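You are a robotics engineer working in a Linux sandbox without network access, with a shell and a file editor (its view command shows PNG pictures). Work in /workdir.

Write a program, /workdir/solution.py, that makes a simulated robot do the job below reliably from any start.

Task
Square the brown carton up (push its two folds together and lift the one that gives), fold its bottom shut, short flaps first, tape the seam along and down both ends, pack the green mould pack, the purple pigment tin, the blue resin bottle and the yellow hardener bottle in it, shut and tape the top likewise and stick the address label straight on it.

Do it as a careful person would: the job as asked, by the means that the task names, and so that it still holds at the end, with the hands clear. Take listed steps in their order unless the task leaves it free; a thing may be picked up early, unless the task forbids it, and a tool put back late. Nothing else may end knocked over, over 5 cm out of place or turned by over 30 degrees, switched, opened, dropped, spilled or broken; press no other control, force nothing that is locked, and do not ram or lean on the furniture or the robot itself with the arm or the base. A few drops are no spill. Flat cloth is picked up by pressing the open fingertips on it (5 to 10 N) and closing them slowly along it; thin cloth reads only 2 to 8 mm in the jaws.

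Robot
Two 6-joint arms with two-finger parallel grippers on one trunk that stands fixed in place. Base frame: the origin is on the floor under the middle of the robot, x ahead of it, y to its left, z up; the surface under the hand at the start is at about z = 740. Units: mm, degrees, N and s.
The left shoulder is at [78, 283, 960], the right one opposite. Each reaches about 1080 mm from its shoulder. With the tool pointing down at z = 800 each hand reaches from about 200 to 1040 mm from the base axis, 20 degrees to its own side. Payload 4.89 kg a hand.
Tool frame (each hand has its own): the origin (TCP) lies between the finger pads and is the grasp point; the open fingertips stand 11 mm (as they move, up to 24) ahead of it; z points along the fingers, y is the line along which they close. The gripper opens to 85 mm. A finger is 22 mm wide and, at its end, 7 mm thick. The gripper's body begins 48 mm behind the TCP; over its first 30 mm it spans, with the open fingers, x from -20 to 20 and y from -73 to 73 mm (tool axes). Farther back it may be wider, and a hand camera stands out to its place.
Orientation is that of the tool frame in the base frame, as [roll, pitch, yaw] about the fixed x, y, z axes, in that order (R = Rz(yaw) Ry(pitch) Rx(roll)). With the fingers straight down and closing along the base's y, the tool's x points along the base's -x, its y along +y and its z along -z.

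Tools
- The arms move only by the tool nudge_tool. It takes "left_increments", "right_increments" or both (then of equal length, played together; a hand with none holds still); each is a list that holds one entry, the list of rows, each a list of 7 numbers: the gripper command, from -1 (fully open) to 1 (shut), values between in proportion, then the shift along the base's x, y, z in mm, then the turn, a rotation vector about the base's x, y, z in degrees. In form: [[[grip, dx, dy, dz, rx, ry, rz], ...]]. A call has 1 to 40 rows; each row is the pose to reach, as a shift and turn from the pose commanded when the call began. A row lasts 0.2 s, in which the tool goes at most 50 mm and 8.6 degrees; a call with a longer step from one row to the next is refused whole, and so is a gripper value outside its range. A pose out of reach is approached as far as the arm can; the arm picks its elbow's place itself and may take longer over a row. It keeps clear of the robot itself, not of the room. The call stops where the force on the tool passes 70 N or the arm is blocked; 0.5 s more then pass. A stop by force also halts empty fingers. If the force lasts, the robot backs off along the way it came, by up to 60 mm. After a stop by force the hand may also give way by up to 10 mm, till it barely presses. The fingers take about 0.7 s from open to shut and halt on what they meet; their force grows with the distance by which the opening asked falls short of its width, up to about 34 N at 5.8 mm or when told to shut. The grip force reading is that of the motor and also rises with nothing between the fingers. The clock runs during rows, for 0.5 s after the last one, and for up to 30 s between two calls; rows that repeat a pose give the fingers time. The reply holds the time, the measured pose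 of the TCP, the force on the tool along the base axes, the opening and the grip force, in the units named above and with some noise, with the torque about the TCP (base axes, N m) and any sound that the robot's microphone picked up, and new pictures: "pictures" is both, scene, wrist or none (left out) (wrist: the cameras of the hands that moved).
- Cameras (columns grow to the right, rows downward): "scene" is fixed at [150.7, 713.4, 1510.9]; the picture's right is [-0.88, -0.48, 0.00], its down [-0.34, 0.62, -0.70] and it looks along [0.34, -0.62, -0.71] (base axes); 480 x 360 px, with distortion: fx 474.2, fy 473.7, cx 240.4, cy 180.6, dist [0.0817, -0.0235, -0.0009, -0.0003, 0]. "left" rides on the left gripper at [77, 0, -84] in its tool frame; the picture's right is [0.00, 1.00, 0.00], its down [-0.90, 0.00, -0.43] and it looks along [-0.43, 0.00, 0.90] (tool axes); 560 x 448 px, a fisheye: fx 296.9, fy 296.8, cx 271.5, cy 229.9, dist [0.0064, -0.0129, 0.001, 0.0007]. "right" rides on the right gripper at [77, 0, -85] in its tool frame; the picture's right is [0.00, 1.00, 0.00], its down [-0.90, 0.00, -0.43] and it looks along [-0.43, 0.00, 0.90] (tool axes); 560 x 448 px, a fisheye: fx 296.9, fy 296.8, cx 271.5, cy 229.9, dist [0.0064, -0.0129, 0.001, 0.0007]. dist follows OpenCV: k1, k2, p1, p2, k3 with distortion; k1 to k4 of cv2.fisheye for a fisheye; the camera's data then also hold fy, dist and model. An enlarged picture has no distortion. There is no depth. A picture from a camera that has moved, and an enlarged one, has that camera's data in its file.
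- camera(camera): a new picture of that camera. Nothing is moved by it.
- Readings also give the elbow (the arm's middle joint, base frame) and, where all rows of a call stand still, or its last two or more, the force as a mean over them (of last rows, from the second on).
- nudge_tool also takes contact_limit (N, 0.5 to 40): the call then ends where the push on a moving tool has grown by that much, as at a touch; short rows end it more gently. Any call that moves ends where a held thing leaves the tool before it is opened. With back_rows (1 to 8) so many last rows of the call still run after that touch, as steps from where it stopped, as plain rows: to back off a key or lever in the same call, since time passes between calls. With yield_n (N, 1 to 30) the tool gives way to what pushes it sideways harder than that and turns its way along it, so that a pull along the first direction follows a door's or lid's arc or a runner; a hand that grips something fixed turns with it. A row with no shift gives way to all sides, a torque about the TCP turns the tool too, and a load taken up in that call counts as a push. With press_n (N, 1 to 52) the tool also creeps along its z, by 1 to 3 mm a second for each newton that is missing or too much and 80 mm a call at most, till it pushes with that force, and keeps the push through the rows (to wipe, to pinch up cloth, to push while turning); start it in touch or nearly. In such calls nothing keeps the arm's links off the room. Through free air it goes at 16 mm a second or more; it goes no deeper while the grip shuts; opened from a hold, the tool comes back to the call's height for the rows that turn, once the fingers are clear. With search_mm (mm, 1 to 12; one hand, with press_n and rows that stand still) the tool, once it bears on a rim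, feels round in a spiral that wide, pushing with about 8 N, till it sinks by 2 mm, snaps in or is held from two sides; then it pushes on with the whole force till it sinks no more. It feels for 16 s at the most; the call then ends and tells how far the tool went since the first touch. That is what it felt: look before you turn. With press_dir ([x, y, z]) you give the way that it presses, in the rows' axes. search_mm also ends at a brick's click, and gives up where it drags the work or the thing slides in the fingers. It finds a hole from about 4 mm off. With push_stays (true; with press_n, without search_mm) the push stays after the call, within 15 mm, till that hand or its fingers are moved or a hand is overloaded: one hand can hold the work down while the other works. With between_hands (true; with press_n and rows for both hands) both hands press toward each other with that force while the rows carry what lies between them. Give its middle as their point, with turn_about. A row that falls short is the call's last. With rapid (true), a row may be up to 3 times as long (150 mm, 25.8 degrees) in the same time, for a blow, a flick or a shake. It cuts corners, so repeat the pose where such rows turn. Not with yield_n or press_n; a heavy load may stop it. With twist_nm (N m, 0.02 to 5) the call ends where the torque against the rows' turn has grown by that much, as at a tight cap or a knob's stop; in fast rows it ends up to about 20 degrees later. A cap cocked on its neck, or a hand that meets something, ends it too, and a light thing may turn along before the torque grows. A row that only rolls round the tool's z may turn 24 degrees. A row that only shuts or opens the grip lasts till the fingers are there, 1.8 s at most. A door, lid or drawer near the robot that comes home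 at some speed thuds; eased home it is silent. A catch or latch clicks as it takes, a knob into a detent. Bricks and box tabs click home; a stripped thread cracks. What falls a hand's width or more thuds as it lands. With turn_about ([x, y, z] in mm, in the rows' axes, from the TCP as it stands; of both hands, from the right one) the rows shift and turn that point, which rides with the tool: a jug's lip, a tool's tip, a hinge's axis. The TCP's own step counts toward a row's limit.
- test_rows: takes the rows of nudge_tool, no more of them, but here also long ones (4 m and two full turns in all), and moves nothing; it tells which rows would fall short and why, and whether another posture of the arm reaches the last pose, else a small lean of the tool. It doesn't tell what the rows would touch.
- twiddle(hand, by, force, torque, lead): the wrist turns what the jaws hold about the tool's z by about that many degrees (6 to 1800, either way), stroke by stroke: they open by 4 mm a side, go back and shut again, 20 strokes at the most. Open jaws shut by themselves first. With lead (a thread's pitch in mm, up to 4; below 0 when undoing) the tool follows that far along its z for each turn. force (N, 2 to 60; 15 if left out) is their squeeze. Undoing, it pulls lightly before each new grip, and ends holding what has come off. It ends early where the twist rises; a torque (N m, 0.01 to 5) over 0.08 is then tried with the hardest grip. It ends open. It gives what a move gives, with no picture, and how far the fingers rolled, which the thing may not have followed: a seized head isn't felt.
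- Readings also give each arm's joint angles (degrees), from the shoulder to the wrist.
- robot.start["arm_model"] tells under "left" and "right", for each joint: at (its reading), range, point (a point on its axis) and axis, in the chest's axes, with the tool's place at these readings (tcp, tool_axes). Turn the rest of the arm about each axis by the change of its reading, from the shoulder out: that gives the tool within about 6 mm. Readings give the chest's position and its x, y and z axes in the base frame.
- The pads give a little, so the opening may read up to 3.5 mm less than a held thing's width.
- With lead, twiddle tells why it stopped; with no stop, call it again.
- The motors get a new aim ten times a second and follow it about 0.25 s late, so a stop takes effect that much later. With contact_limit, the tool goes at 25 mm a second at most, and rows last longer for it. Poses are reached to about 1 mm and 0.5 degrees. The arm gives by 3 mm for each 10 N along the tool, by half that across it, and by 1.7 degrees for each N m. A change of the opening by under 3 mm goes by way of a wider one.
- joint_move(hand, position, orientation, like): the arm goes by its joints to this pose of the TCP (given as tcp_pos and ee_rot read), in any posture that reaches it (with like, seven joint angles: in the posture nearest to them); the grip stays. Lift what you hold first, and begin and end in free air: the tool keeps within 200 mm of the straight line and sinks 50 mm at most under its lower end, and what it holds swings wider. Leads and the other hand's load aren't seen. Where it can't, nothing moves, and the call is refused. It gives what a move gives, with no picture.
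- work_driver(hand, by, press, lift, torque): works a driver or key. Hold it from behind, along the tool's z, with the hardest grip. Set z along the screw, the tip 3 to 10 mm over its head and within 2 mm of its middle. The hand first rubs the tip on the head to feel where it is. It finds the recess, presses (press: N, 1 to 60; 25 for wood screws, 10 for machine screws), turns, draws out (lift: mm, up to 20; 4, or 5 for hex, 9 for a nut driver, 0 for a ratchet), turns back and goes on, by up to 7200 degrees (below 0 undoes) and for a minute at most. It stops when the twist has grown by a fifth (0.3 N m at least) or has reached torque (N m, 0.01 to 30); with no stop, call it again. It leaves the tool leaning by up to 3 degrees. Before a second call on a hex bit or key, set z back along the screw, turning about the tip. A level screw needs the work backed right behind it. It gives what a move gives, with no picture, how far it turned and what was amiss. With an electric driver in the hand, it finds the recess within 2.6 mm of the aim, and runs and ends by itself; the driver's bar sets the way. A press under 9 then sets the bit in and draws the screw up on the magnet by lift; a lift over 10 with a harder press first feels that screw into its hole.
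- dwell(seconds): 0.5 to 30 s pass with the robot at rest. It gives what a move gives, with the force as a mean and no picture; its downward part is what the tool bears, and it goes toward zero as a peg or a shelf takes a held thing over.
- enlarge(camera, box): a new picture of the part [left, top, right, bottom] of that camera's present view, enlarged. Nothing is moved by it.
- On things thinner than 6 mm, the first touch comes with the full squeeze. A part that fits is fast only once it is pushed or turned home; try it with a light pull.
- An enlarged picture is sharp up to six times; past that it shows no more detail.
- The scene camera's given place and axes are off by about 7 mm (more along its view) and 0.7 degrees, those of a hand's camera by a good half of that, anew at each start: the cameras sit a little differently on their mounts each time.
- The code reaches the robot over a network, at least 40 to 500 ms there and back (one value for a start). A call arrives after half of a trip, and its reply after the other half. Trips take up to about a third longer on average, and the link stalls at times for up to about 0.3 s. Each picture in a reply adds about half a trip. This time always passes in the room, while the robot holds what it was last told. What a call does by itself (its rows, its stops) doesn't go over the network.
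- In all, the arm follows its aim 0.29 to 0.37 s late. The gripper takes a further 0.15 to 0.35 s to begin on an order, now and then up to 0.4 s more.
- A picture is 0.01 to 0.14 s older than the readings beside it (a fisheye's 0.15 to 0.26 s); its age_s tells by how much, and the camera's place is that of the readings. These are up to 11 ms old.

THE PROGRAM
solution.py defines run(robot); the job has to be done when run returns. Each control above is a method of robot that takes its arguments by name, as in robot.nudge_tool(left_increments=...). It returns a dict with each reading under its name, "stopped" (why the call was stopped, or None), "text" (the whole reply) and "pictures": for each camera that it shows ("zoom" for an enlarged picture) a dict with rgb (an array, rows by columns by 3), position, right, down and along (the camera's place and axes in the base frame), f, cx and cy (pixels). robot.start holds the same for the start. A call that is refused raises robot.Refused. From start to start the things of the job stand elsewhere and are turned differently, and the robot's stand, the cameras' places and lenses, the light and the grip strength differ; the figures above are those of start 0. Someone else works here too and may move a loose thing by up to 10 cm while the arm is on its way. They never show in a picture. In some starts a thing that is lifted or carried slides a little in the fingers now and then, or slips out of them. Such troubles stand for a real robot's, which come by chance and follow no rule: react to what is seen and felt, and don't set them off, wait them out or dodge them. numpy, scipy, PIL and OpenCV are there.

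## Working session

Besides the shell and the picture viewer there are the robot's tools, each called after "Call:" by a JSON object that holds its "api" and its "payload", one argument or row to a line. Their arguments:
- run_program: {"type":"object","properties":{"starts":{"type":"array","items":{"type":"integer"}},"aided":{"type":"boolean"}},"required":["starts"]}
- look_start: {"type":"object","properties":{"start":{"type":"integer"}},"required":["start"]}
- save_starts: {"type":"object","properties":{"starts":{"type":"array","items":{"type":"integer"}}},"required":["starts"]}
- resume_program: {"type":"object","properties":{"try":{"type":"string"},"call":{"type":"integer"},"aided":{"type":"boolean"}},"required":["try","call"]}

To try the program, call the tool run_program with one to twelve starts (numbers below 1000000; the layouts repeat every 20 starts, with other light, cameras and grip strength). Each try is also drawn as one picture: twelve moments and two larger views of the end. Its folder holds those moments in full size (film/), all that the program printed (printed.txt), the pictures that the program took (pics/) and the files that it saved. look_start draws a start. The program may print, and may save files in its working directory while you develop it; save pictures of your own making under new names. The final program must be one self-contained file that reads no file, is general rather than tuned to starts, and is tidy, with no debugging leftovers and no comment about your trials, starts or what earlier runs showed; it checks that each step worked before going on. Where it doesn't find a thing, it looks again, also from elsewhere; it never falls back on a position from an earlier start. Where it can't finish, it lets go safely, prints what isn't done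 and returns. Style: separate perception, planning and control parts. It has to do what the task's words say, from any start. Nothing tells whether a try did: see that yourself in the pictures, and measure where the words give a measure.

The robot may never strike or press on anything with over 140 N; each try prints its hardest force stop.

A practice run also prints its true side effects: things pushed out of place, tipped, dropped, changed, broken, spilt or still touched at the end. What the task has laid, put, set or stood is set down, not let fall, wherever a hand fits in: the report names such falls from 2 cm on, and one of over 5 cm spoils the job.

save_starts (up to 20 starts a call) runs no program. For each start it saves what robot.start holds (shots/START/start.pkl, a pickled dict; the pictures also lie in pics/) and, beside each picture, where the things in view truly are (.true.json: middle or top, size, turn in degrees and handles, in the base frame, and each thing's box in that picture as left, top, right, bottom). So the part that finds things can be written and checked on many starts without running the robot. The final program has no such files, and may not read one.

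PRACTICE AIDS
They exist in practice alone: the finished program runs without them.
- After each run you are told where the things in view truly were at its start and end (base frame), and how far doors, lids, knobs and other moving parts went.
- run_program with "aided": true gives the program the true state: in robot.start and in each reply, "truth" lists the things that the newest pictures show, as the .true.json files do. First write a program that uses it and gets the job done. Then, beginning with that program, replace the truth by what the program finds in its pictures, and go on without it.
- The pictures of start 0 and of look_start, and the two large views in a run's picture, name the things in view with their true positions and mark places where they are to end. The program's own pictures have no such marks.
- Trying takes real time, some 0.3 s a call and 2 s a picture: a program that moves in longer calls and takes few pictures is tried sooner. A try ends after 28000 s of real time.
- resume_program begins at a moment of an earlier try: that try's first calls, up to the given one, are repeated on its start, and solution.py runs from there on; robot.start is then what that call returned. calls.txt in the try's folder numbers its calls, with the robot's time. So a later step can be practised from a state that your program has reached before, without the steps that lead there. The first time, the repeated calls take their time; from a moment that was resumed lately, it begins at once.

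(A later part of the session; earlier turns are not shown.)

```bash
cd /workdir && sed -n 835,909p plan.py; sed -n 373,600p work.py
```

```text
# ================================================================ planning: the work spot


def bottom_up(spot, upper=OPEN):
    return Carton(spot, upper).set_down()


def upright(spot, upper=OPEN):
    return Carton(spot, upper, SHUT).set_down()


def closing_steps(bench, carton):
    """Planners for the motions that shut and tape the carton's upper end."""
    folded = carton.changed(upper=FOLDED).blocks()
    return [lambda *without: plan_taping(carton, USUAL_GRIP, bench.obstacles("carton", "gun", *without)),
            lambda *without: plan_gun_pick(bench.gun, bench.obstacles("carton", "gun", *without) + folded),
            lambda *without: plan_folding(carton, SHORT, bench.obstacles("carton", *without)),
            lambda *without: plan_folding(carton, LONG, bench.obstacles("carton", *without))]


def steps_before_packing(bench, bottom_spot, top_spot):
    return [lambda *without: plan_turning_over(bottom_up(bottom_spot, SHUT), top_spot, bench.obstacles("carton", *without)),
            lambda *without: roomiest([splaying(upright(top_spot))], bench.obstacles("carton", *without)),
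            *closing_steps(bench, bottom_up(bottom_spot))]


def steps_at_top_spot(bench, spot):
    return [*closing_steps(bench, upright(spot, SPLAYED)), *steps_before_packing(bench, spot, spot)[:2],
            lambda *without: plan_peeling(bench.label, bench.obstacles("carton", "label", *without) + upright(spot, SHUT).blocks()),
            lambda *without: plan_labelling(upright(spot), 90, bench.obstacles("carton", "label", *without))]


def plan_spot(bench, steps_at, wish):
    """A place on the table near a wished one that has room for some steps, and few goods in the way."""
    order, best = list(range(len(steps_at(wish)))), 0

    def room(spot):
        nonlocal best
        steps, margin = steps_at(spot), np.inf
        for k in list(order):
            margin = min(margin, steps[k](*GOODS).margin)
            if margin <= best + 0.5:
                order.insert(0, order.pop(order.index(k)))
                return -np.inf
        best = margin
        return margin

    def cost(spot):
        zone = Block(spot @ Frame(10 * X), (290, 290, 100), 40)
        crowd = sum(zone.distance(foot.p) < item.width / 2 for item, foot in bench.goods.items())
        return norm(spot.p - wish.p) + 2.5 * abs(spot.yaw - wish.yaw) + 60 * crowd

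    obstacles, outline = bench.obstacles("carton", *GOODS), Block(Frame((0, 0, 50)), (220, 170, 100)).balls(5)
    spots = [on_table(x, y, yaw) for x in range(390, 700, 25) for y in range(-95, 230, 25) for yaw in range(-45, 46, 15)]
    spots = (spot for spot in sorted(spots, key=cost)
             if bench.supports(spot @ patch((-100, 100), (-70, 70))) and balls_to(carried(spot, outline), obstacles) > 0)
    spot, margin = best_of(itertools.islice(spots, 400), room, 14, 200)
    require(margin > 2, "there is no room on the table to work on the carton")
    return spot


def plan_spots(bench):
    """Where the carton's bottom is shut, and where it is packed and its top is shut."""
    top_spot = plan_spot(bench, lambda spot: steps_at_top_spot(bench, spot), on_table(515, 30))
    return plan_spot(bench, lambda spot: steps_before_packing(bench, spot, top_spot), top_spot), top_spot


def plan_making_up(bench, flat, spot):
    """The motions that bring the flat carton to its place, square it and stand it on the work spot."""
    planners = [lambda *without: plan_squaring(flat, bench.obstacles("carton", *without)),
                lambda *without: plan_standing_up(squared(flat), spot, bench.obstacles("carton", *without))]
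    if flat is not bench.flat:
        planners.append(lambda *without: plan_flat_drag(bench.flat, flat, bench.obstacles("carton", *without)))
    return Series(map(sparing, planners))
class Job:
    def __init__(self, robot):
        self.arms = Arms(robot)
        self.lookout = Lookout(self.arms)
        self.bench = self.bottom_spot = self.top_spot = self.busy = None
        self.grip = USUAL_GRIP

    def steps(self):
        return [("find the things", self.prepare), ("square the carton up", self.square), ("stand it bottom up", self.stand_up),
                ("fold its bottom shut", self.shut), ("tape its bottom", self.tape), ("turn it over", self.turn_over), ("open its top wide", self.splay),
                *((f"pack the {item}", functools.partial(self.pack, GOODS[:k + 1])) for k, item in enumerate(GOODS)),
                ("fold its top shut", self.shut), ("tape its top", self.tape), ("stick the label on", self.label)]

    def prepare(self):
        bench = self.bench = self.lookout.survey()
        self.bottom_spot, self.top_spot = plan_spots(bench)
        self.busy = Series(map(sparing, steps_before_packing(bench, self.bottom_spot, self.top_spot)))
        self.busy.append(plan_making_up(bench, plan_flat_place(bench), self.bottom_spot))
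        self.clear(self.busy)
        obstacles = bench.obstacles("carton", *GOODS) + upright(self.top_spot, SPLAYED).blocks()
        for item in GOODS:
            if plan_packing_pick(item, bench.goods[item], obstacles).margin < TIGHT:
                self.park(item, self.busy)

    # ---------------------------------------------------------------- coming near

    def go_to(self, motion):
        self.arms.go_to(motion, self.bench.obstacles())

    def make_room(self, thing, planner, *leaving, then=None):
        """Plans a motion on a thing. Empty hands first move the carton and the goods that leave no room for it.

        `then` plans what is done to the carton with the thing in the hand, which needs room as well."""
        bench, empty = self.bench, not self.arms.loads

        def planned(planner, *things):
            return sparing(lambda *without: planner(bench.obstacles(*things, *(bench.movable(*leaving) if without and empty else ()))))

        def plans():
            return Series([planned(planner, thing)] + ([planned(then, thing, "carton")] if then else []))

        series = plans()
        goal = plan_shift(bench, lambda: plans().margin) if series.margin <= 0 and empty and bench.carton else None
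        if goal:
            self.carry(goal)
            series = plans()
        if series.margin <= -SLACK:
            raise Cramped(f"there is no room for the hands at the {thing}")
        if empty:
            self.clear(series, thing, *leaving)
        return series[0]

    def approach(self, thing, planner, *leaving, prepare=lambda: None, then=None):
        """Makes room for a motion on a thing and goes to its start; again if the thing has been moved meanwhile."""
        for _ in range(4):
            prepare()
            motion = self.make_room(thing, planner, *leaving, then=then)
            self.go_to(motion)
            known = self.bench.pose(thing)
            if self.lookout.in_place(thing, motion.start):
                return motion
            self.lookout.locate(thing)
            if norm(self.bench.pose(thing).p - known.p) < 3:
                self.go_to(motion)
                return motion
        raise Failed(f"the {thing} does not stay in its place")

    def grasp(self, thing, planner, *leaving, then=None):
        """Shuts a hand on a thing; after a miss, looks for it and tries again. Returns the motion."""
        arms, doubted = self.arms, False
        for _ in range(5):
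            pick = self.approach(thing, planner, *leaving, then=then)
            hand, known = pick.hand, self.bench.pose(thing)
            above, near, grasp = pick["down"][hand]
            if not arms.follow({hand: [near]}, hold=1) and (doubted or self.lookout.in_place(thing, [hand])):
                if not arms.follow({hand: [grasp]}, contact_limit=6):
                    arms.grip(hand, 0)
                    if abs(arms.width(hand) - pick.width + 0.5) < 4:
                        return pick
                    arms.grip(hand, pick.openings[hand])
            arms.move({hand: [near, above]}, speed=150)
            self.lookout.locate(thing)
            doubted = norm(self.bench.pose(thing).p - known.p) < 3
        raise Failed(f"the fingers get no hold on the {thing}")

    def drag(self, thing, planner, force):
        """Presses on a thing with some force, slides it over the table and looks where it has got to."""
        arms, motion = self.arms, self.approach(thing, planner)
        hand = motion.hand
        arms.move(motion["down"])
        if arms.follow({hand: [arms.aim[hand] - 24 * Z]}, speed=15, contact_limit=3):
            arms.press(hand, force)
            arms.move({hand: [Frame((*pose.p[:2], arms.aim[hand].p[2]), pose.R) for pose in motion["slide"][hand]]}, speed=50, spin=15, hold=1)
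            self.bench.put(thing, motion.goal)
        arms.shift(hand, 110 * Z)
        self.lookout.locate(thing)

    def clear(self, plan, *leaving):
        """Moves aside the goods that stand in the way of a plan."""
        for item in self.bench.movable(*leaving):
            if balls_to(plan.balls, [item.block(self.bench.goods[item])]) < 8:
                self.park(item, Series([plan, self.busy]), *leaving)

    # ---------------------------------------------------------------- goods

    def set_down(self, item, put):
        """Lowers a held item and lets go of it, unless it meets something high above its place. Returns whether it did."""
        arms, hand = self.arms, put.hand
        above, near, place = put["down"][hand]
        arms.move({hand: [near]}, speed=120)
        arms.follow({hand: [place + 14 * Z]}, speed=25, contact_limit=3)
        arms.lower(hand, place)
        if arms.aim[hand].p[2] > place.p[2] + 22:
            arms.move({hand: [near, above]}, speed=100)
            return False
        arms.release(hand, item.width + 10)
        arms.move({hand: [arms.aim[hand] @ Frame(-(item.depth + 8) * Z), above]})
        self.bench.goods[item] = put.foot
        return True

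    def transfer(self, item, pick, aim):
        """Lifts a grasped item and sets it down in the way that `aim` leads to. Returns False, and where it fell, if it slips."""
        arms, bench, hand = self.arms, self.bench, pick.hand
        arms.take(hand, carried(pick.grip.inverse(), item.block(Frame()).balls()))
        bench.taken.add(item)
        try:
            arms.move({hand: pick["down"][hand][1::-1]}, speed=150)
            require(any(self.set_down(item, aim()) for _ in range(3)), f"something is in the way of the {item}")
            return True
        except Lost:
            bench.goods[item] = on_table(*arms.aim[hand].p[:2])
            arms.rise([hand], 960)
            self.lookout.locate(item)
            return False
        finally:
            bench.taken.remove(item)

    def park(self, item, busy, *leaving):
        """Stands an item on the table, out of the way of some motions."""
        bench = self.bench

        def aim():
            self.go_to(put)
            return put

        for _ in range(8):
            pick = self.grasp(item, lambda obstacles: plan_parking_pick(item, bench.goods[item], obstacles), item, *leaving)
            put = plan_parking(item, pick, bench, self.top_spot, busy)
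            if self.transfer(item, pick, aim):
                if self.lookout.shift_seen(item, self.lookout.snap([pick.hand])) >= 12 or pick.tilt not in dict(STANDING_GRIPS):
                    self.lookout.locate(item)
                if stands(bench.goods[item]):
                    return
        raise Failed(f"the {item} cannot be stood aside")

    def stow(self, item):
        """Puts an item that stands within reach into the carton, and checks on all that is in it."""
        bench, lookout = self.bench, self.lookout
        pick = self.grasp(item, lambda obstacles: plan_packing_pick(item, bench.goods[item], obstacles), item)

        def aim():
            for _ in range(3):
                put = plan_put(item, bench, pick.hand)
                self.go_to(put)
                lookout.look_inside(pick.hand)
                better = plan_put(item, bench, pick.hand, [put.yaw])
                if max(better.start[pick.hand].apart(self.arms.aim[pick.hand])) < 15:
                    return better
            raise Failed("the carton does not stay in its place")

        if self.transfer(item, pick, aim):
            bench.packed.add(item)
        else:
            self.go_to(plan_put(item, bench, pick.hand))
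        for other in lookout.look_inside(pick.hand):
            known = bench.goods[other]
            lookout.locate(other)
            if not stands(bench.goods[other]) or norm(bench.goods[other].p - known.p) > 15:
                bench.packed.remove(other)

    def pack(self, goods):
        """Sees to it that some goods are in the carton, upright and in their places as far as the fingers can reach them."""
        bench = self.bench
        for _ in range(10):
            item = next((item for item in goods if item not in bench.packed), None)
            if item is None:
                bench.taken.update(GOODS if len(goods) == len(GOODS) else ())
                return
            foot, obstacles = bench.goods[item], bench.obstacles(item, *bench.movable())
            if stands(foot) and plan_packing_pick(item, foot, obstacles).margin > 3:
                self.stow(item)
            elif not bench.inside(item):
                self.park(item, self.busy)
            elif plan_parking_pick(item, foot, obstacles).margin <= 0:
                bench.packed.add(item)
            else:
                with contextlib.suppress(Cramped):
                    self.park(item, self.busy)
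        raise Failed(f"the {item} does not come to stand in the carton")

    # ---------------------------------------------------------------- making up the carton

    def make_room_for_squaring(self):
        """Slides the flat carton to where both hands can work on it."""
        for enough in (8, 5, 3, 1):
            place = plan_flat_place(self.bench, enough)
            if max(place.apart(self.bench.flat)) < 1:
                break
            self.drag("carton", lambda obstacles: plan_flat_drag(self.bench.flat, place, obstacles), 10)

    def start_opening(self, motion):
        """Squeezes the folds and begins to lift one. Returns the squeeze that remains: a flat that opens gives way."""
        arms = self.arms
        if arms.follow(motion["down"], speed=100) or arms.follow({hand: path[:1] for hand, path in motion["squeeze"].items()}, contact_limit=8):
            return 0.0
        for stage, speed in (("squeeze", 25), ("open", 40)):
            if arms.follow(motion[stage], speed=speed, hold=2):
                return np.inf
        return norm((arms.force("left") - arms.force("right"))[:2]) / 2

    def square(self):
        arms, bench, height = self.arms, self.bench, 0.0
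        for _ in range(5):
            motion = self.approach("carton", lambda obstacles: plan_squaring(bench.flat, obstacles, height), prepare=self.make_room_for_squaring)
            squeeze, known = self.start_opening(motion), bench.flat
            if 2.5 < squeeze < 11:
                break
            arms.move({hand: [arms.aim[hand].toward(path[-1], 0.8), path[-1], path[0]] for hand, path in motion["down"].items()}, speed=50)
```

```bash
cd /workdir && cat fake.py; ls runs/066_start115 | head -20; cat runs/066_start115/printed.txt; cat runs/066_start115/calls.txt | tail -70
```

```text
"""dry run of the control code on a kinematic stand-in.  fake.py N..  (N>=20: layout N%20 with random troubles)"""
import sys,time,pickle; sys.path.insert(0,'/workdir')
import work
from work import *
from tb import true_bench,why
from scipy.spatial.transform import Rotation
W=dict()
class Robot:
    def dwell(s,seconds): s.t+=seconds; return s.last
    class Refused(Exception): pass
    def __init__(s,n):
        s.start=pickle.load(open(f'/workdir/shots/{n}/start.pkl','rb')); s.P={h:tool_pose(s.start,h) for h in HANDS}; s.w={h:85 for h in HANDS}; s.t=0; s.n=0; s.pics=0
    def nudge_tool(s,pictures=None,contact_limit=None,**k):
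        s.n+=1; stop=None; job=W['job']; rng=W['rng']; cut=None
        held=[i for i in GOODS if job.bench and i in job.bench.taken and job.arms.loads and len(job.bench.packed)<4]
        if W['fuzz'] and held and not pictures and not contact_limit and W['slips']<3 and rng.random()<.04:
            h=next(iter(job.arms.loads))
            if h+'_increments' in k: cut=rng.integers(len(k[h+'_increments'][0]))+1; stop=f'row {cut} ({h} hand): the held thing left'; W['slips']+=1
        gun=N_DROP and job.bench and 'gun' in job.bench.taken and 'right' in job.arms.loads and 'right_increments' in k and not pictures and W['falls']<1 and len(k['right_increments'][0])>8 and sys._getframe(2).f_code.co_name=='<genexpr>' and rng.random()<.5
        if gun: cut=rng.integers(len(k['right_increments'][0]))+1; stop=f'row {cut} (right hand): the held thing left'; W['falls']+=1
        paths={}
        for key,rows in k.items():
            h=key.split('_')[0]; rows=np.array(rows[0])[:cut]; assert 1<=len(rows)<=40
            prev=np.zeros(7)
            for r in rows:
                assert norm(r[1:4]-prev[1:4])<=50 and Frame(R=turn(r[4:])).apart(Frame(R=turn(prev[4:])))[1]<=8.6; prev=r
            paths[h]=[Frame(s.P[h].p+r[1:4],turn(r[4:])@s.P[h].R) for r in rows]
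            s.P[h]=Frame(s.P[h].p+r[1:4],turn(r[4:])@s.P[h].R); s.w[h]=max((1-r[0])*42.5,0); s.pics+=bool(pictures)
        if job.bench and not pictures:
            sw={h:Sweep(h,paths.get(h,[s.P[h]]*len(rows)),max(s.w[h],22*(h in job.arms.loads)),job.arms.loads.get(h) if not contact_limit else None) for h in HANDS}
            worst=dict(ease=min(sw[h].ease().min() for h in paths),arms=arm_gap(*sw.values()),fixed=min(sw[h].gaps(job.bench.fixed).min() for h in paths))
            for name,v in worst.items():
                if v<0 and not (name=='arms' and job.arms.loads.get('right') is HELD_LABEL_BALLS) and not (name=='fixed' and 'label' not in job.bench.taken and job.arms.loads.get('right') is HELD_LABEL_BALLS):
                    import traceback; st=[f for f in traceback.extract_stack() if f.filename.endswith('work.py') and f.name not in('follow','move','shift','grip')]
                    W['out'].append('!%s%.0f@%s:%d'%(name,v,st[-1].name,st[-1].lineno))
        if gun: fall(s.P['right']@USUAL_GRIP.inverse())
        elif cut: drop(held[0],s.P[next(iter(job.arms.loads))].p)
        s.t+=len(rows)*.2+.8
        o={'stopped':stop or ('touch' if contact_limit==3 and (len(rows)==6 or sys._getframe(2).f_code.co_name=='drag') else None),'text':'','heard':'snap rip','pictures':{}}
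        for h in HANDS: o.update({h+'_tcp_pos':s.P[h].p,h+'_ee_rot':Rotation.from_matrix(s.P[h].R).as_euler('xyz',degrees=True),h+'_opening':s.w[h],h+'_grasp_force':30,h+'_ft_force':[0,0,12 if s.w[h]>40 else 0]})
        s.last=o; return o
def drop(item,p):
    b,rng=W['job'].bench,W['rng']; lying=rng.random()<(.15,.3,.6,.6)[GOODS.index(item)] and not item.square
    for spread in range(5,200,2):
        x,y=p[:2]+rng.normal(0,spread,2); z=b.floors(vec(x,y,0))[0]
        f=item.lying(x,y,rng.uniform(0,360),z) if lying else on_table(x,y,rng.uniform(0,90),z)
        ob=b.obstacles(item)+[o.block(g) for o,g in b.goods.items() if o is not item and b.inside(o)]
        if balls_to(item.balls(f),ob)>0 and b.supports(f.p): break
    W['true'][item]=f; W['out'].append('SLIP(%s %s %.0f,%.0f%s)'%(item.colour,'lies' if lying else 'up',x,y,' in'*int(z>TABLE)))
import os; N_DROP=os.environ.get('DROP')
def fall(g):
    b,rng=W['job'].bench,W['rng']; kind=rng.choice(3,p=(.4,.25,.35)); roll,pitch,h=GUN_RESTS[kind]
    for spread in range(30,400,2):
        f=on_table(*(g.p[:2]+rng.normal(0,spread,2)),g.yaw+rng.normal(0,70))@Frame(h*Z,ry(-pitch)@rx(roll))@Frame((90,18,0))
        if balls_to(carried(f,GUN_BALLS),b.obstacles('gun'))>0 and b.supports(f@[ROLL]): break
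    W['true']['gun']=f; W['out'].append('FALL(%s %.0f,%.0f,%.0f)'%(('flat','over','edge')[kind],*f.p[:2],f.yaw))
def disturb(thing):
    b,rng=W['job'].bench,W['rng']
    for _ in range(50):
        f=moved(b.pose(thing),(*(rng.uniform(30,100)*level(np.float64(rng.uniform(0,360))))[:2],0))
        balls=thing.balls(f) if thing in GOODS else carried(f,GUN_BALLS) if thing=='gun' else flat_block(f).balls(4) if not b.carton else b.carton.changed(frame=f).hull().balls(4)
        if balls_to(balls,b.obstacles(thing))>10 and b.supports(balls[:,:3]):
            W['true'][thing]=f; W['out'].append('MOVED(%s %s)'%(str(thing)[:3],(f.p-b.pose(thing).p)[:2].round())); return
def require(c,m):
    if not c and ('room' in m or 'come to stand' in m or 'aside' in m): raise Failed(m)
work.require=require
def bench_of(n):
    try:
        b=pickle.load(open(f'/workdir/v/bench{n}.pkl','rb')); b.goods={it:b.goods[it.name] for it in GOODS}; b.packed=set(); return b
    except FileNotFoundError: return true_bench(n)
g0=Job.grasp; ap=Job.approach
def go(N):
    n=N%20; r=Robot(n); b=bench_of(n); rng=np.random.default_rng(N); out=[]; fuzz=N>=20; W.update(rng=rng,fuzz=fuzz,true={},out=out,slips=0,moves=0,falls=0); W.pop('lay',0)
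    def survey(s): s.bench=b; s.arms.move({h:[p] for h,p in plan_survey(vec(0,0,0))[-1].items()}); return b
    def find(s,t,p): return None if t=='label' and s.arms.loads else W['true'].get(t) or s.bench.pose(t)
    def anywhere(s,t,p): return W['true'].pop(t,None) or s.bench.pose(t)
    def stock(s):
        s.arms.rise(HANDS,1000); s.arms.travel(plan_survey(0*X)[0],b.obstacles()); next(s.tours())
        if 'gun' in W['true']: b.gun=W['true'].pop('gun')
        elif W.get('lay'): b.gun=moved(W.pop('lay').gun,rng.normal(0,1,3)*(8,8,3))
    Lookout.take_stock=stock; Lookout.inspect=lambda s,u,w:(setattr(b,'carton',b.carton.changed(upper=u)),s.search(b.carton.frame.p,lambda p:1,'carton'),b.carton.upper[list(w)])[2]
    Lookout.survey=survey; Lookout.refresh=lambda s,p:None; Lookout.find_anywhere=anywhere; Lookout.find=find; Lookout.snap=lambda s,h,**k:(s.arms.settle(h,pictures='wrist'),[None])[1]
    work.find_skew=lambda p,c,r:(c.changed(frame=moved(c.frame,rng.normal(0,1,3)*(3,3,1.5)*fuzz)),1); work.find_flaps=lambda p,c,w:c; work.place_carton=lambda p,c,*a:(c,1); work.find_tape=lambda p,c:[1,1,1]
    grip=Frame(USUAL_GRIP.p+rng.normal(0,1,3),leaning(-rng.uniform(32,39))) if fuzz else USUAL_GRIP
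    work.find_held_label=lambda *a:Frame(); work.find_grip=lambda *a:grip; work.find_stuck_label=lambda p,pl:pl
    Arms.width=lambda s,h:s.want if s.reply[h+'_opening']<(20 if s.want==22 and (h=='right' or 'gun' in W['job'].bench.taken) else 1) else s.reply[h+'_opening']
    Arms.want=85; Job.start_opening=lambda s,m:([s.arms.move(m[k]) for k in('down','squeeze','open')],6)[1]
    Roller.bear=lambda s,st,t:s.roll([st],3)
    Arms.press=lambda *a:None
    Arms.touch=lambda s,h,by,l=3:s.shift(h,unit(by)*8)
    job=W['job']=Job(r); t=time.time()
    def shift(*a):
        g=plan_shift(*a); out.append('SHIFT%s'%(g and (g.frame.p-b.carton.frame.p)[:2].round())); return g
    work.plan_shift=shift
    def approach(s,thing,planner,*a,**k):
        if fuzz and W['moves']<2 and rng.random()<(.25 if thing in GOODS else .2 if thing=='gun' or not b.carton else 0) and thing!='label' and not (thing in GOODS and b.inside(thing)): W['moves']+=1; disturb(thing)
        try: m=ap(s,thing,planner,*a,**k)
        except Cramped: out.append('CRAMPED(%s)'%thing); raise
        if hasattr(m,'lay'): W['lay']=m.lay; out.append('FETCH%s%d'%(m.hand[0],m.width))
        if thing=='gun' and hasattr(m,'goal'): out.append('DRAG')
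        out.append('%s%.0f'%(str(thing)[:2],m.margin)); s.arms.want=getattr(m,'width',s.arms.want)
        return m
    Job.approach=approach
    try:
        for name,step in job.steps(): step(); out.append('|')
    except Failed as e:
        import traceback; out.append('FAILED %s: %s %s'%(name,e,[f.name+':%d'%f.lineno for f in traceback.extract_tb(e.__traceback__)][1:]))
    print(N,*['%.0f,%.0f,%.0f'%(*p.p[:2],p.yaw) for p in (job.bottom_spot,job.top_spot) if p],'sim %.0f calls %d cpu %.0f'%(r.t,r.n,time.time()-t),' '.join(out),flush=True); return job
if __name__=='__main__':
    for n in sys.argv[1:]: go(int(n))
calls.txt
film
film.png
pics
printed.txt
solution.py
Stopped because there is no room to turn the carton. Not done: stand it bottom up; fold its bottom shut; tape its bottom; turn it over; open its top wide; pack the green mould pack; pack the purple pigment tin; pack the blue resin bottle; pack the yellow hardener bottle; fold its top shut; tape its top; stick the label on.
1 1.5 s nudge_tool
2 4.3 s nudge_tool
3 6.1 s nudge_tool
4 8.8 s nudge_tool
5 9.7 s nudge_tool
6 12.1 s nudge_tool
7 13.1 s nudge_tool
8 16.8 s nudge_tool
9 17.7 s nudge_tool
10 20.2 s nudge_tool
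11 21.1 s nudge_tool
12 23.4 s nudge_tool
13 24.3 s nudge_tool
14 51.1 s nudge_tool
15 52.0 s nudge_tool
16 53.6 s nudge_tool
17 54.6 s nudge_tool
18 57.2 s nudge_tool
19 59.4 s nudge_tool
20 64.2 s nudge_tool
21 65.2 s nudge_tool
22 66.7 s nudge_tool
23 68.8 s nudge_tool
24 70.7 s nudge_tool
25 72.7 s nudge_tool
26 74.2 s nudge_tool
27 75.1 s nudge_tool
28 80.9 s nudge_tool
29 82.7 s nudge_tool
30 84.5 s nudge_tool
31 86.1 s nudge_tool
32 87.7 s nudge_tool
33 89.2 s nudge_tool
34 91.9 s nudge_tool
35 93.2 s nudge_tool
36 98.5 s nudge_tool
37 99.4 s nudge_tool
38 103.8 s nudge_tool
39 104.9 s nudge_tool
40 107.5 s nudge_tool
41 108.7 s nudge_tool
42 111.0 s nudge_tool
43 113.9 s nudge_tool
44 117.8 s nudge_tool
45 121.1 s nudge_tool
46 123.1 s nudge_tool
47 124.7 s nudge_tool
48 129.3 s dwell
49 132.7 s nudge_tool
50 136.0 s nudge_tool
51 136.9 s nudge_tool
52 142.8 s nudge_tool
```

```bash
cd /workdir && sed -n 600,680p work.py; sed -n 715,770p plan.py; grep -n "def best_of" -A22 base.py; grep -n "class Bench" -A95 base.py; ls runs/066_start115/pics | tail -8; ls v/bench*
```

```text
            arms.move({hand: [arms.aim[hand].toward(path[-1], 0.8), path[-1], path[0]] for hand, path in motion["down"].items()}, speed=50)
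            self.lookout.locate("carton")
            height += 0 if norm(bench.flat.p - known.p) > 40 else 2 if squeeze > 3 else -1.5
        else:
            raise Failed("the flat carton does not open")
        arms.move(motion["rise"], speed=70, spin=20)
        arms.move(motion["hand_over"], speed=150)
        arms.move(motion["over"], speed=50)
        arms.follow({motion.lifter: motion["press"][motion.lifter]}, speed=25, contact_limit=8)
        arms.wait(4)
        arms.move(motion["back"], speed=70)
        require(self.lookout.gauge(squared(bench.flat)) < 20, "the carton does not stay square")

    def carry(self, goal):
        """Takes the carton between both hands and sets it down in a new pose."""
        arms, bench = self.arms, self.bench
        motion = self.approach("carton", lambda obstacles: plan_carry(bench.carton, goal, obstacles))
        arms.move(motion["near"])
        arms.move(motion["squeeze"], speed=40, hold=3)
        axis = unit(arms.aim["left"].p - arms.aim["right"].p)
        for _ in range(4):
            missing = 12 - dot(arms.force("left") - arms.force("right"), axis) / 2
            if abs(missing) < 3.5:
                break
            arms.move({hand: [arms.aim[hand] - SIDE[hand] * np.clip(0.25 * missing, -2, 2) * axis] for hand in HANDS}, hold=3)
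        require(abs(missing) < 6, "the hands get no hold on the carton")
        nips = {hand: path[0].inverse() @ arms.aim[hand] for hand, path in motion["squeeze"].items()}
        stop = arms.follow({hand: [pose @ nips[hand] for pose in path] for hand, path in motion["carry"].items()}, speed=120, spin=28, hold=1)
        arms.follow({hand: [pose - (250 if stop else 11) * Z] for hand, pose in arms.aim.items()}, speed=15, contact_limit=2.5)
        axis = unit(arms.aim["left"].p - arms.aim["right"].p)
        arms.move({hand: [pose + 20 * SIDE[hand] * axis] for hand, pose in arms.aim.items()}, speed=60)
        require(not stop, f"the carton met something ({stop})")
        arms.move(motion["away"])
        require(self.lookout.gauge(goal) < 25, "the carton does not stay square")

    def carry_through(self, planner):
        series = sparing(lambda *without: planner(self.bench.carton, self.bench.obstacles("carton", *without)))
        require(series.margin > -SLACK, "there is no room to turn the carton")
        self.clear(series)
        for motion in series:
            self.carry(motion.goal)

    def stand_up(self):
        self.carry_through(lambda carton, obstacles: plan_standing_up(carton, self.bottom_spot, obstacles))
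        self.bench.carton = self.bench.carton.forward()
        self.busy.pop()

    def turn_over(self):
        self.carry_through(lambda carton, obstacles: plan_turning_over(carton, self.top_spot, obstacles))
        self.bench.carton = self.bench.carton.reversed().forward()
        self.busy = Series([splaying(self.bench.carton)])

    def fold(self, kind, force):
        """Folds a pair of flaps in, with some force at most. Returns the angles to which they spring back."""
        arms, bench = self.arms, self.bench
        motion = self.approach("carton", lambda obstacles: plan_folding(bench.carton, kind, obstacles))
        arms.move(motion["beside"])
        jammed = arms.follow(motion["fold"], speed=50, **({"contact_limit": force} if kind == LONG else {}))
        if not jammed:
            arms.follow(motion["crease"], speed=25, contact_limit=force)
            arms.wait(10)
            start = np.argmin([norm(pose.p - arms.aim["left"].p) for pose in motion["back"]["left"]])
            arms.move({hand: path[start:] for hand, path in motion["back"].items()}, speed=70)
        arms.move(motion["away"])
        return self.lookout.inspect(bench.carton.with_flaps(kind, 86 if kind == SHORT else 10 if jammed else 40).upper, (kind, kind + 2))

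    def shut(self):
        """Folds the short flaps and then the long ones; harder if they do not stay."""
        for short, long in ((6, 14), (12, 24), (16, 34)):
            if self.bench.carton.upper[LONG::2].max() < 15 and self.fold(SHORT, short).min() < 78 and short < 16:
                continue
            if self.fold(LONG, long).min() >= 27:
                return
        raise Failed("the flaps do not stay folded")

    def splay(self):
        arms, bench = self.arms, self.bench
        motion = self.approach("carton", lambda obstacles: roomiest([splaying(bench.carton)], obstacles))
        arms.move(motion["inside"])
        arms.move(motion["bend"], speed=50, hold=4)
        for name in ("back", "clear", "away"):
    pick = plan_pick(item, foot, STANDING_GRIPS if stands(foot) else RAISING_GRIPS, obstacles, hands)
    return pick if stands(foot) or pick.margin > 3 else plan_pick(item, foot, LYING_GRIPS, obstacles, hands)


def plan_put(item, bench, hand, yaws=(0, 180)):
    """The way of a held item to the free place in the carton that is nearest to its own."""
    carton, obstacles = bench.carton, bench.obstacles()
    packed = [other.block(foot) for other, foot in bench.goods.items() if other is not item and bench.inside(other)]
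    swept = np.sqrt(FLAP ** 2 - (HINGE[SHORT] - FLOOR - item.height) ** 2) if not item.lean else 5
    limit = vec(HALF[SHORT] - swept, HALF[LONG] - 0.5) - item.width / 2

    def putting(x, y, yaw):
        lean = np.sign(x) * item.lean * (abs(x) > 30)
        edge = -np.sign(lean) * item.width / 2 * X
        feet = [carton.frame @ Frame(vec(x * part, y * part, FLOOR + z) + edge, ry(-lean)) @ Frame(-edge, rz(yaw))
                for z, part in ((185, 0.6), (88, 0.85), (0, 1))]
        motion = Motion({hand: item.width + 10}, down={hand: [foot @ goods_grip(item, item.tilt) for foot in feet]})
        motion.hand, motion.yaw, motion.foot = hand, yaw, carton.frame @ Frame((x, y, FLOOR - 1), rz(yaw))
        return motion

    def room(motion):
        free = balls_to(item.balls(motion.foot), packed)
        return min(free, motion.room(obstacles) + 2) if free > 0 else free - 10

    steps = (0, -3, 3, -6, 6, *range(-132, 133, 12))
    places = sorted({tuple(np.clip(vec(x, y) + item.place, -limit, limit)) for x in steps for y in steps}, key=lambda place: norm(vec(*place) - item.place))
    return best_of((putting(*place, yaw) for place in places for yaw in yaws), room, 4, 40)[0]


def plan_parking(item, pick, bench, spot, busy):
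    """The way down to a free place for an item, clear of some motions and good for taking it from there."""
    obstacles, low = bench.obstacles(item), busy.balls
    carton = upright(spot, SPLAYED)
    later, low = bench.obstacles(item, "carton") + [carton.hull()], low[low[:, 2] - low[:, 3] < TABLE + 140]
    here = (*item.middle(pick.foot)[:2], pick.foot.yaw)
    start = on_table(*here) if abs(pick.tilt) < 60 else item.lying(*here).turned(180 * (pick.tilt < 0))

    def room(place):
        block = item.block(place)
        if not bench.supports(block.corners()):
            return -np.inf
        free = min(0.5 * balls_to(low, [block]), balls_to(item.balls(place), obstacles + later[-1:]) - 15)
        if free > 3:
            free = min(free, picking(item, place, *pick.manner).room(obstacles))
        if free > 3 and stands(place):
            return min(free, picking(item, place, pick.hand, item.tilt, 0).room(later))
        return min(free, plan_pick(item, place, RAISING_GRIPS, obstacles).margin) if free > 3 else free

    moves = itertools.product(range(-400, 401, 20), range(-400, 401, 20), (0, 90, -90, 180))
    moves = sorted(moves, key=lambda move: np.hypot(*move[:2]) + abs(move[2]))
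    place, margin = best_of((moved(start, move) for move in moves), room, 18, 4000)
    require(margin > 3, f"there is no room to move the {item} aside")
    return picking(item, place, *pick.manner)


def pinching(slope, roll):
150:def best_of(options, score, enough=np.inf, patience=np.inf):
151-    """The option with the highest score, with that score.
152-
153-    The search ends at one that scores enough; after `patience` options half of that is enough."""
154-    top, choice = -np.inf, None
155-    for count, option in enumerate(options):
156-        value = score(option)
157-        if value > top:
158-            top, choice = value, option
159-        if top >= enough / (1 + min(count / patience, 1)):
160-            break
161-    return choice, top
162-
163-
164-class Block:
165-    """A box about a frame's origin, with its upright edges rounded by `blunt`."""
166-
167-    def __init__(self, frame, size, blunt=0):
168-        self.frame, self.half, self.blunt = frame, np.array(size, float) / 2, blunt
169-
170-    def distance(self, points):
171-        over = np.abs((points - self.frame.p) @ self.frame.R) - self.half
172-        flat = over[..., :2] + self.blunt
489:class Bench:
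490-    """What is known of the table and of the things on it."""
491-
492-    def __init__(self, fixed, table, flat, gun, label, goods):
493-        self.fixed, self.table, self.flat, self.gun, self.label, self.goods = fixed, table, flat, gun, label, goods
494-        self.carton, self.taken, self.packed = None, set(), set()
495-
496-    def pose(self, thing):
497-        """Where a thing is: one of the goods, or "carton", "gun" or "label"."""
498-        return {**self.goods, "carton": self.carton.frame if self.carton else self.flat, "gun": self.gun, "label": self.label}[thing]
499-
500-    def put(self, thing, pose):
501-        if thing in GOODS:
502-            self.goods[thing] = pose
503-        elif thing == "carton" and self.carton:
504-            self.put_carton(self.carton.changed(frame=pose))
505-        else:
506-            setattr(self, "flat" if thing == "carton" else thing, pose)
507-
508-    def put_carton(self, carton):
509-        """Notes the carton's new state. The goods in it go along."""
510-        self.goods.update({item: carton.frame @ self.carton.frame.inverse() @ foot for item, foot in self.goods.items() if self.inside(item)})
511-        self.carton = carton
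512-
513-    def floors(self, point):
514-        """The heights on which a thing may rest at a point: the table's, or else those of the open carton's floor and of the goods on it."""
515-        if self.carton and self.carton.gapes and (np.abs(self.carton.frame.inverse() @ point)[:2] < HALF).all():
516-            return [self.carton.frame.p[2] + FLOOR + rise for rise in (-1, 19, 39)]
517-        return [TABLE]
518-
519-    def inside(self, item):
520-        return self.floors(item.middle(self.goods[item]))[0] > TABLE
521-
522-    def movable(self, *leaving):
523-        """The goods that could be moved aside, but for some."""
524-        return [item for item in GOODS if item not in (*leaving, *self.taken) and not self.inside(item)]
525-
526-    def obstacles(self, *without):
527-        things = {item: [item.block(foot)] for item, foot in self.goods.items() if not ("carton" in without and self.inside(item))}
528-        things.update(gun=gun_blocks(self.gun), label=[label_block(self.label)],
529-                      carton=self.carton.blocks() if self.carton else [flat_block(self.flat)])
530-        return self.fixed + [block for name, blocks in things.items() if name not in {*without, *self.taken} for block in blocks]
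531-
532-    def supports(self, points):
533-        """Whether points lie over the part of the table that is known to be there."""
534-        return (points[..., :2] @ self.table[:, :2].T + self.table[:, 2]).max() <= 0
052_left.json
052_left.png
052_right.json
052_right.png
068_left.json
068_left.png
068_right.json
068_right.png
v/bench0.pkl
v/bench1.pkl
v/bench11.pkl
v/bench13.pkl
v/bench15.pkl
v/bench16.pkl
v/bench2.pkl
v/bench4.pkl
v/bench6.pkl
v/bench7.pkl
```

```bash
cd /workdir && export OMP_NUM_THREADS=1 && time python3 fake.py 15; cat sn.py | head -40; cat dev.py | head -80
```

```text
15 515,30,0 515,30,0 sim 787 calls 371 cpu 15 gr25 | ca6 ca16 | ca8 ca19 ca34 | ca26 ca45 | gu36 ca38 | ca18 ca23 | ca34 | gr19 | pu14 | bl28 | ye42 | ca26 ca24 | gu45 ca38 | la34 ca23 ca45 |
"""load snaps of a run"""
import pickle,sys,glob
from work import *
from sv import save,tile
np.set_printoptions(precision=2,suppress=True,linewidth=200)
def snap(run,n):
    S=pickle.load(open(f'/workdir/runs/{run}/snaps/{n:03d}.pkl','rb')); r=S['reply']
    for p in r['pictures'].values(): p['rgb']=cv2.imdecode(p['rgb'],1)
    S['pics']=(S['cameras'] or Cameras()).pictures(r,S['loads'] or {}); S['T']={t['name']:t for t in r.get('truth') or []}
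    return S
def snaps(run,where=''):
    for f in sorted(glob.glob(f'/workdir/runs/{run}/snaps/*.pkl')):
        S=pickle.load(open(f,'rb'))
        if where in S['where']+' '+S['step']: yield f.split('/')[-3],int(f[-7:-4])
def bright(im): return np.clip(im*(150/np.percentile(im,80)),0,255)
if __name__=='__main__':
    run=sys.argv[1]; ims=[]
    for n in sys.argv[2:]:
        h=n[-1] if n[-1] in 'lr' else ''
        for p in snap(run,int(n.rstrip('lr')))['pics']:
            if p.hand.startswith(h):
                im=bright(p.rgb).astype(np.uint8); cv2.putText(im,n.rstrip('lr')+p.hand[0],(5,20),0,.7,(255,255,0),2); ims.append(im)
    save('v/a.png',tile(ims,min(len(ims),3 if len(ims)!=4 else 2)))
def state(run,k):
    St=pickle.load(open(f'/workdir/runs/{run}/state{k}.pkl','rb')); b=St['bench']; names={i.name:i for i in GOODS}
    b.goods={names[i.name]:f for i,f in b.goods.items()}; b.taken={names.get(str(t),t) for t in b.taken}; b.packed={names[i.name] for i in b.packed}
    return b,St['job']
"""dev harness: logs every call, keeps pictures with the truth, lets the truth overrule wrong perception"""
import sys,time,pickle,traceback,os
import work
from work import *
np.set_printoptions(precision=1,suppress=True,linewidth=200)
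LOG=None; TR={}; STATE=dict(n=0,step='',job=None)
def log(*a):
    global LOG
    LOG=LOG or open('log.txt','w'); print(*a,file=LOG,flush=True)
def carton_truth(T):
    o=[]
    for t in T:
        if t['name']=='brown carton': o.append('C%s y%.0f t%.0f'%(np.array(t['centre']),t['yaw'],t['tilt']))
        elif 'brown carton' in t['name'] and 'now' in t: o.append('%s=%.0f'%(''.join(w[:2] for w in t['name'].split()[2:]),t['now']))
    return ' '.join(sorted(o))
def slim(b):
    return b and dict(flat=b.flat,gun=b.gun,label=b.label,goods={i.name:f for i,f in b.goods.items()},carton=b.carton,taken={str(t) for t in b.taken})
class Spy:
    def __init__(s,robot): s.r=robot; s.start=robot.start; s.Refused=robot.Refused; s.keep(robot.start,'start')
    def keep(s,r,where):
        job=STATE['job']; T=r.get('truth') or []
        for t in T:
            old=TR.get(t['name'])
            if old and 'centre' in t and 'brown' not in t['name'] and (norm(vec(*old['centre'])-t['centre'])>4 or abs(old.get('tilt',0)-t.get('tilt',0))>5): log('   ** moved',t['name'],old['centre'],'->',t['centre'],'yaw',old.get('yaw'),t.get('yaw'),'tilt',t.get('tilt'))
            TR[t['name']]=t
        STATE['seen']={t['name']:t for t in T}
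        if T: log('   truth',carton_truth(T))
        o=dict(r); o['pictures']={k:{**p,'rgb':cv2.imencode('.png',p['rgb'])[1]} for k,p in r['pictures'].items()}
        os.makedirs('snaps',exist_ok=True)
        pickle.dump(dict(reply=o,where=where,step=STATE['step'],bench=job and slim(job.bench),loads=job and dict(job.arms.loads),cameras=job and job.lookout.cameras),open('snaps/%03d.pkl'%STATE['n'],'wb'))
    def __getattr__(s,name):
        def call(**k):
            aim=dict(STATE['job'].arms.aim); r=getattr(s.r,name)(**k); STATE['n']+=1
            def e(h): return 'e%s'%(np.array(r[h+'_tcp_pos'])-aim[h].p-k[h+'_increments'][0][-1][1:4]).round(1) if h+'_increments' in k and not r['stopped'] else ''
            st=[f for f in traceback.extract_stack() if f.filename.endswith('work.py') and f.name not in('follow','move','<lambda>','run')]
            where='.'.join(f.name for f in st[-4:])+':%d'%max([f.lineno for f in st[-2:]] or [0])
            hs=[h for h in HANDS if h+'_increments' in k] or HANDS
            log('%d t%.0f %s'%(STATE['n'],r['clock'],where),*['%s%s%s F%s o%.1f'%(h[0],np.array(r[h+'_tcp_pos']).round().astype(int),e(h),np.array(r.get(h+'_mean force',r[h+'_ft_force'])),r[h+'_opening']) for h in hs],
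                ('STOP '+r['stopped'][:70]) if r['stopped'] else '',('HEARD '+r['heard']) if r.get('heard') else '','UNREACH '+r['text'][max(0,r['text'].index('out of reach')-30):][:200].replace('\n',' ') if 'out of reach' in r['text'] else '')
            if r.get('pictures'): s.keep(r,where)
            return r
        return call
def true_pose(bench,thing,T):
    if thing=='gun': t=T.get('red tape gun'); return t and Frame(t['centre'],rz(t['yaw']))
    if thing=='label': t=T.get('address label'); return None if not t or t['centre'][2]>830 else on_table(*t['centre'][:2],t['yaw']+90)
    if thing in GOODS:
        t=T.get(thing.name)
        return None if not t or t.get('tilt',0)>15 else on_table(*t['centre'][:2],bench.goods[thing].yaw+wrap(t['yaw']-bench.goods[thing].yaw,90)*thing.square,bench.floors(vec(*t['centre']))[0])
    t=T.get('brown carton')
    if t is None: return None
    if bench.carton is None: return on_table(*t['centre'][:2],t['yaw']+90)@Frame((0,-62,0))
    return true_carton(bench.carton,t).frame
def true_carton(c,t):
    k=min((1,3),key=lambda k:norm(c.wall(k)@(1.75,0,0)-t['centre'])); w=c.wall(k)
    if abs(w.R[2,0])<.5: yaw=wrap(t['yaw']-heading(w.R[:,0]),90) if abs(w.R[2,1])<.5 else 0
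    else: yaw=wrap(t['yaw']-heading(w.R[:,1]),90)
    c=c.changed(frame=moved(c.frame,(0,0,yaw)))
    return c.changed(frame=c.frame+(t['centre']-c.wall(k)@(1.75,0,0))*(1,1,0))
def install(overrule):
    find=Lookout.find
    def find2(s,thing,pictures):
        t0=time.process_time(); got=find(s,thing,pictures); true=true_pose(s.bench,thing,STATE['seen']); known=s.bench.pose(thing)
        def err(a,b): return 'None' if a is None or b is None else '%s %.1f'%((a.p-b.p)[:2],wrap(rotvec(a.R@b.R.T)[2],90)*(thing not in GOODS[1:]))
        log('   find',thing,'got-true',err(got,true),'| known-true',err(known,true),'| got-known',err(got,known),'%.1fs'%(time.process_time()-t0))
        if overrule and true is not None and (got is None or norm((got.p-true.p)[:2])>5): log('   !! OVERRULED'); return true
        return got
    Lookout.find=find2
    fa=Lookout.find_anywhere
    def fa2(s,thing,pictures):
        got=fa(s,thing,pictures); t=STATE['seen'].get('red tape gun' if thing=='gun' else str(thing),{})
        if thing in GOODS or thing=='gun': log('   anywhere',thing,got and ((thing.middle(got) if thing in GOODS else got.p),'axis',got.R[:,2]*10,'yaw %.0f'%got.yaw),'true',[t.get(k) for k in('centre','yaw','tilt')])
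        return got
    Lookout.find_anywhere=fa2
    ts=Lookout.take_stock
    def ts2(s):
        ts(s); g=s.bench.gun; t=TR.get('red tape gun',{})
        log('   STOCK gun',g.p,'handle',g@(-94,-18,0),'yaw %.0f tilt %.0f'%(g.yaw,np.degrees(np.arccos(np.clip(g.R[2,2],-1,1)))),'true',[t.get(k) for k in('centre','handles','yaw','tilt')],'carton',s.bench.carton.frame.p,*['%s%s%s'%(i.colour,i.middle(f).round(),'' if stands(f) else 'L') for i,f in s.bench.goods.items()])
    Lookout.take_stock=ts2
    li=Lookout.look_inside
    def li2(s,hand):
real	0m15.250s
user	0m14.832s
sys	0m0.166s
```

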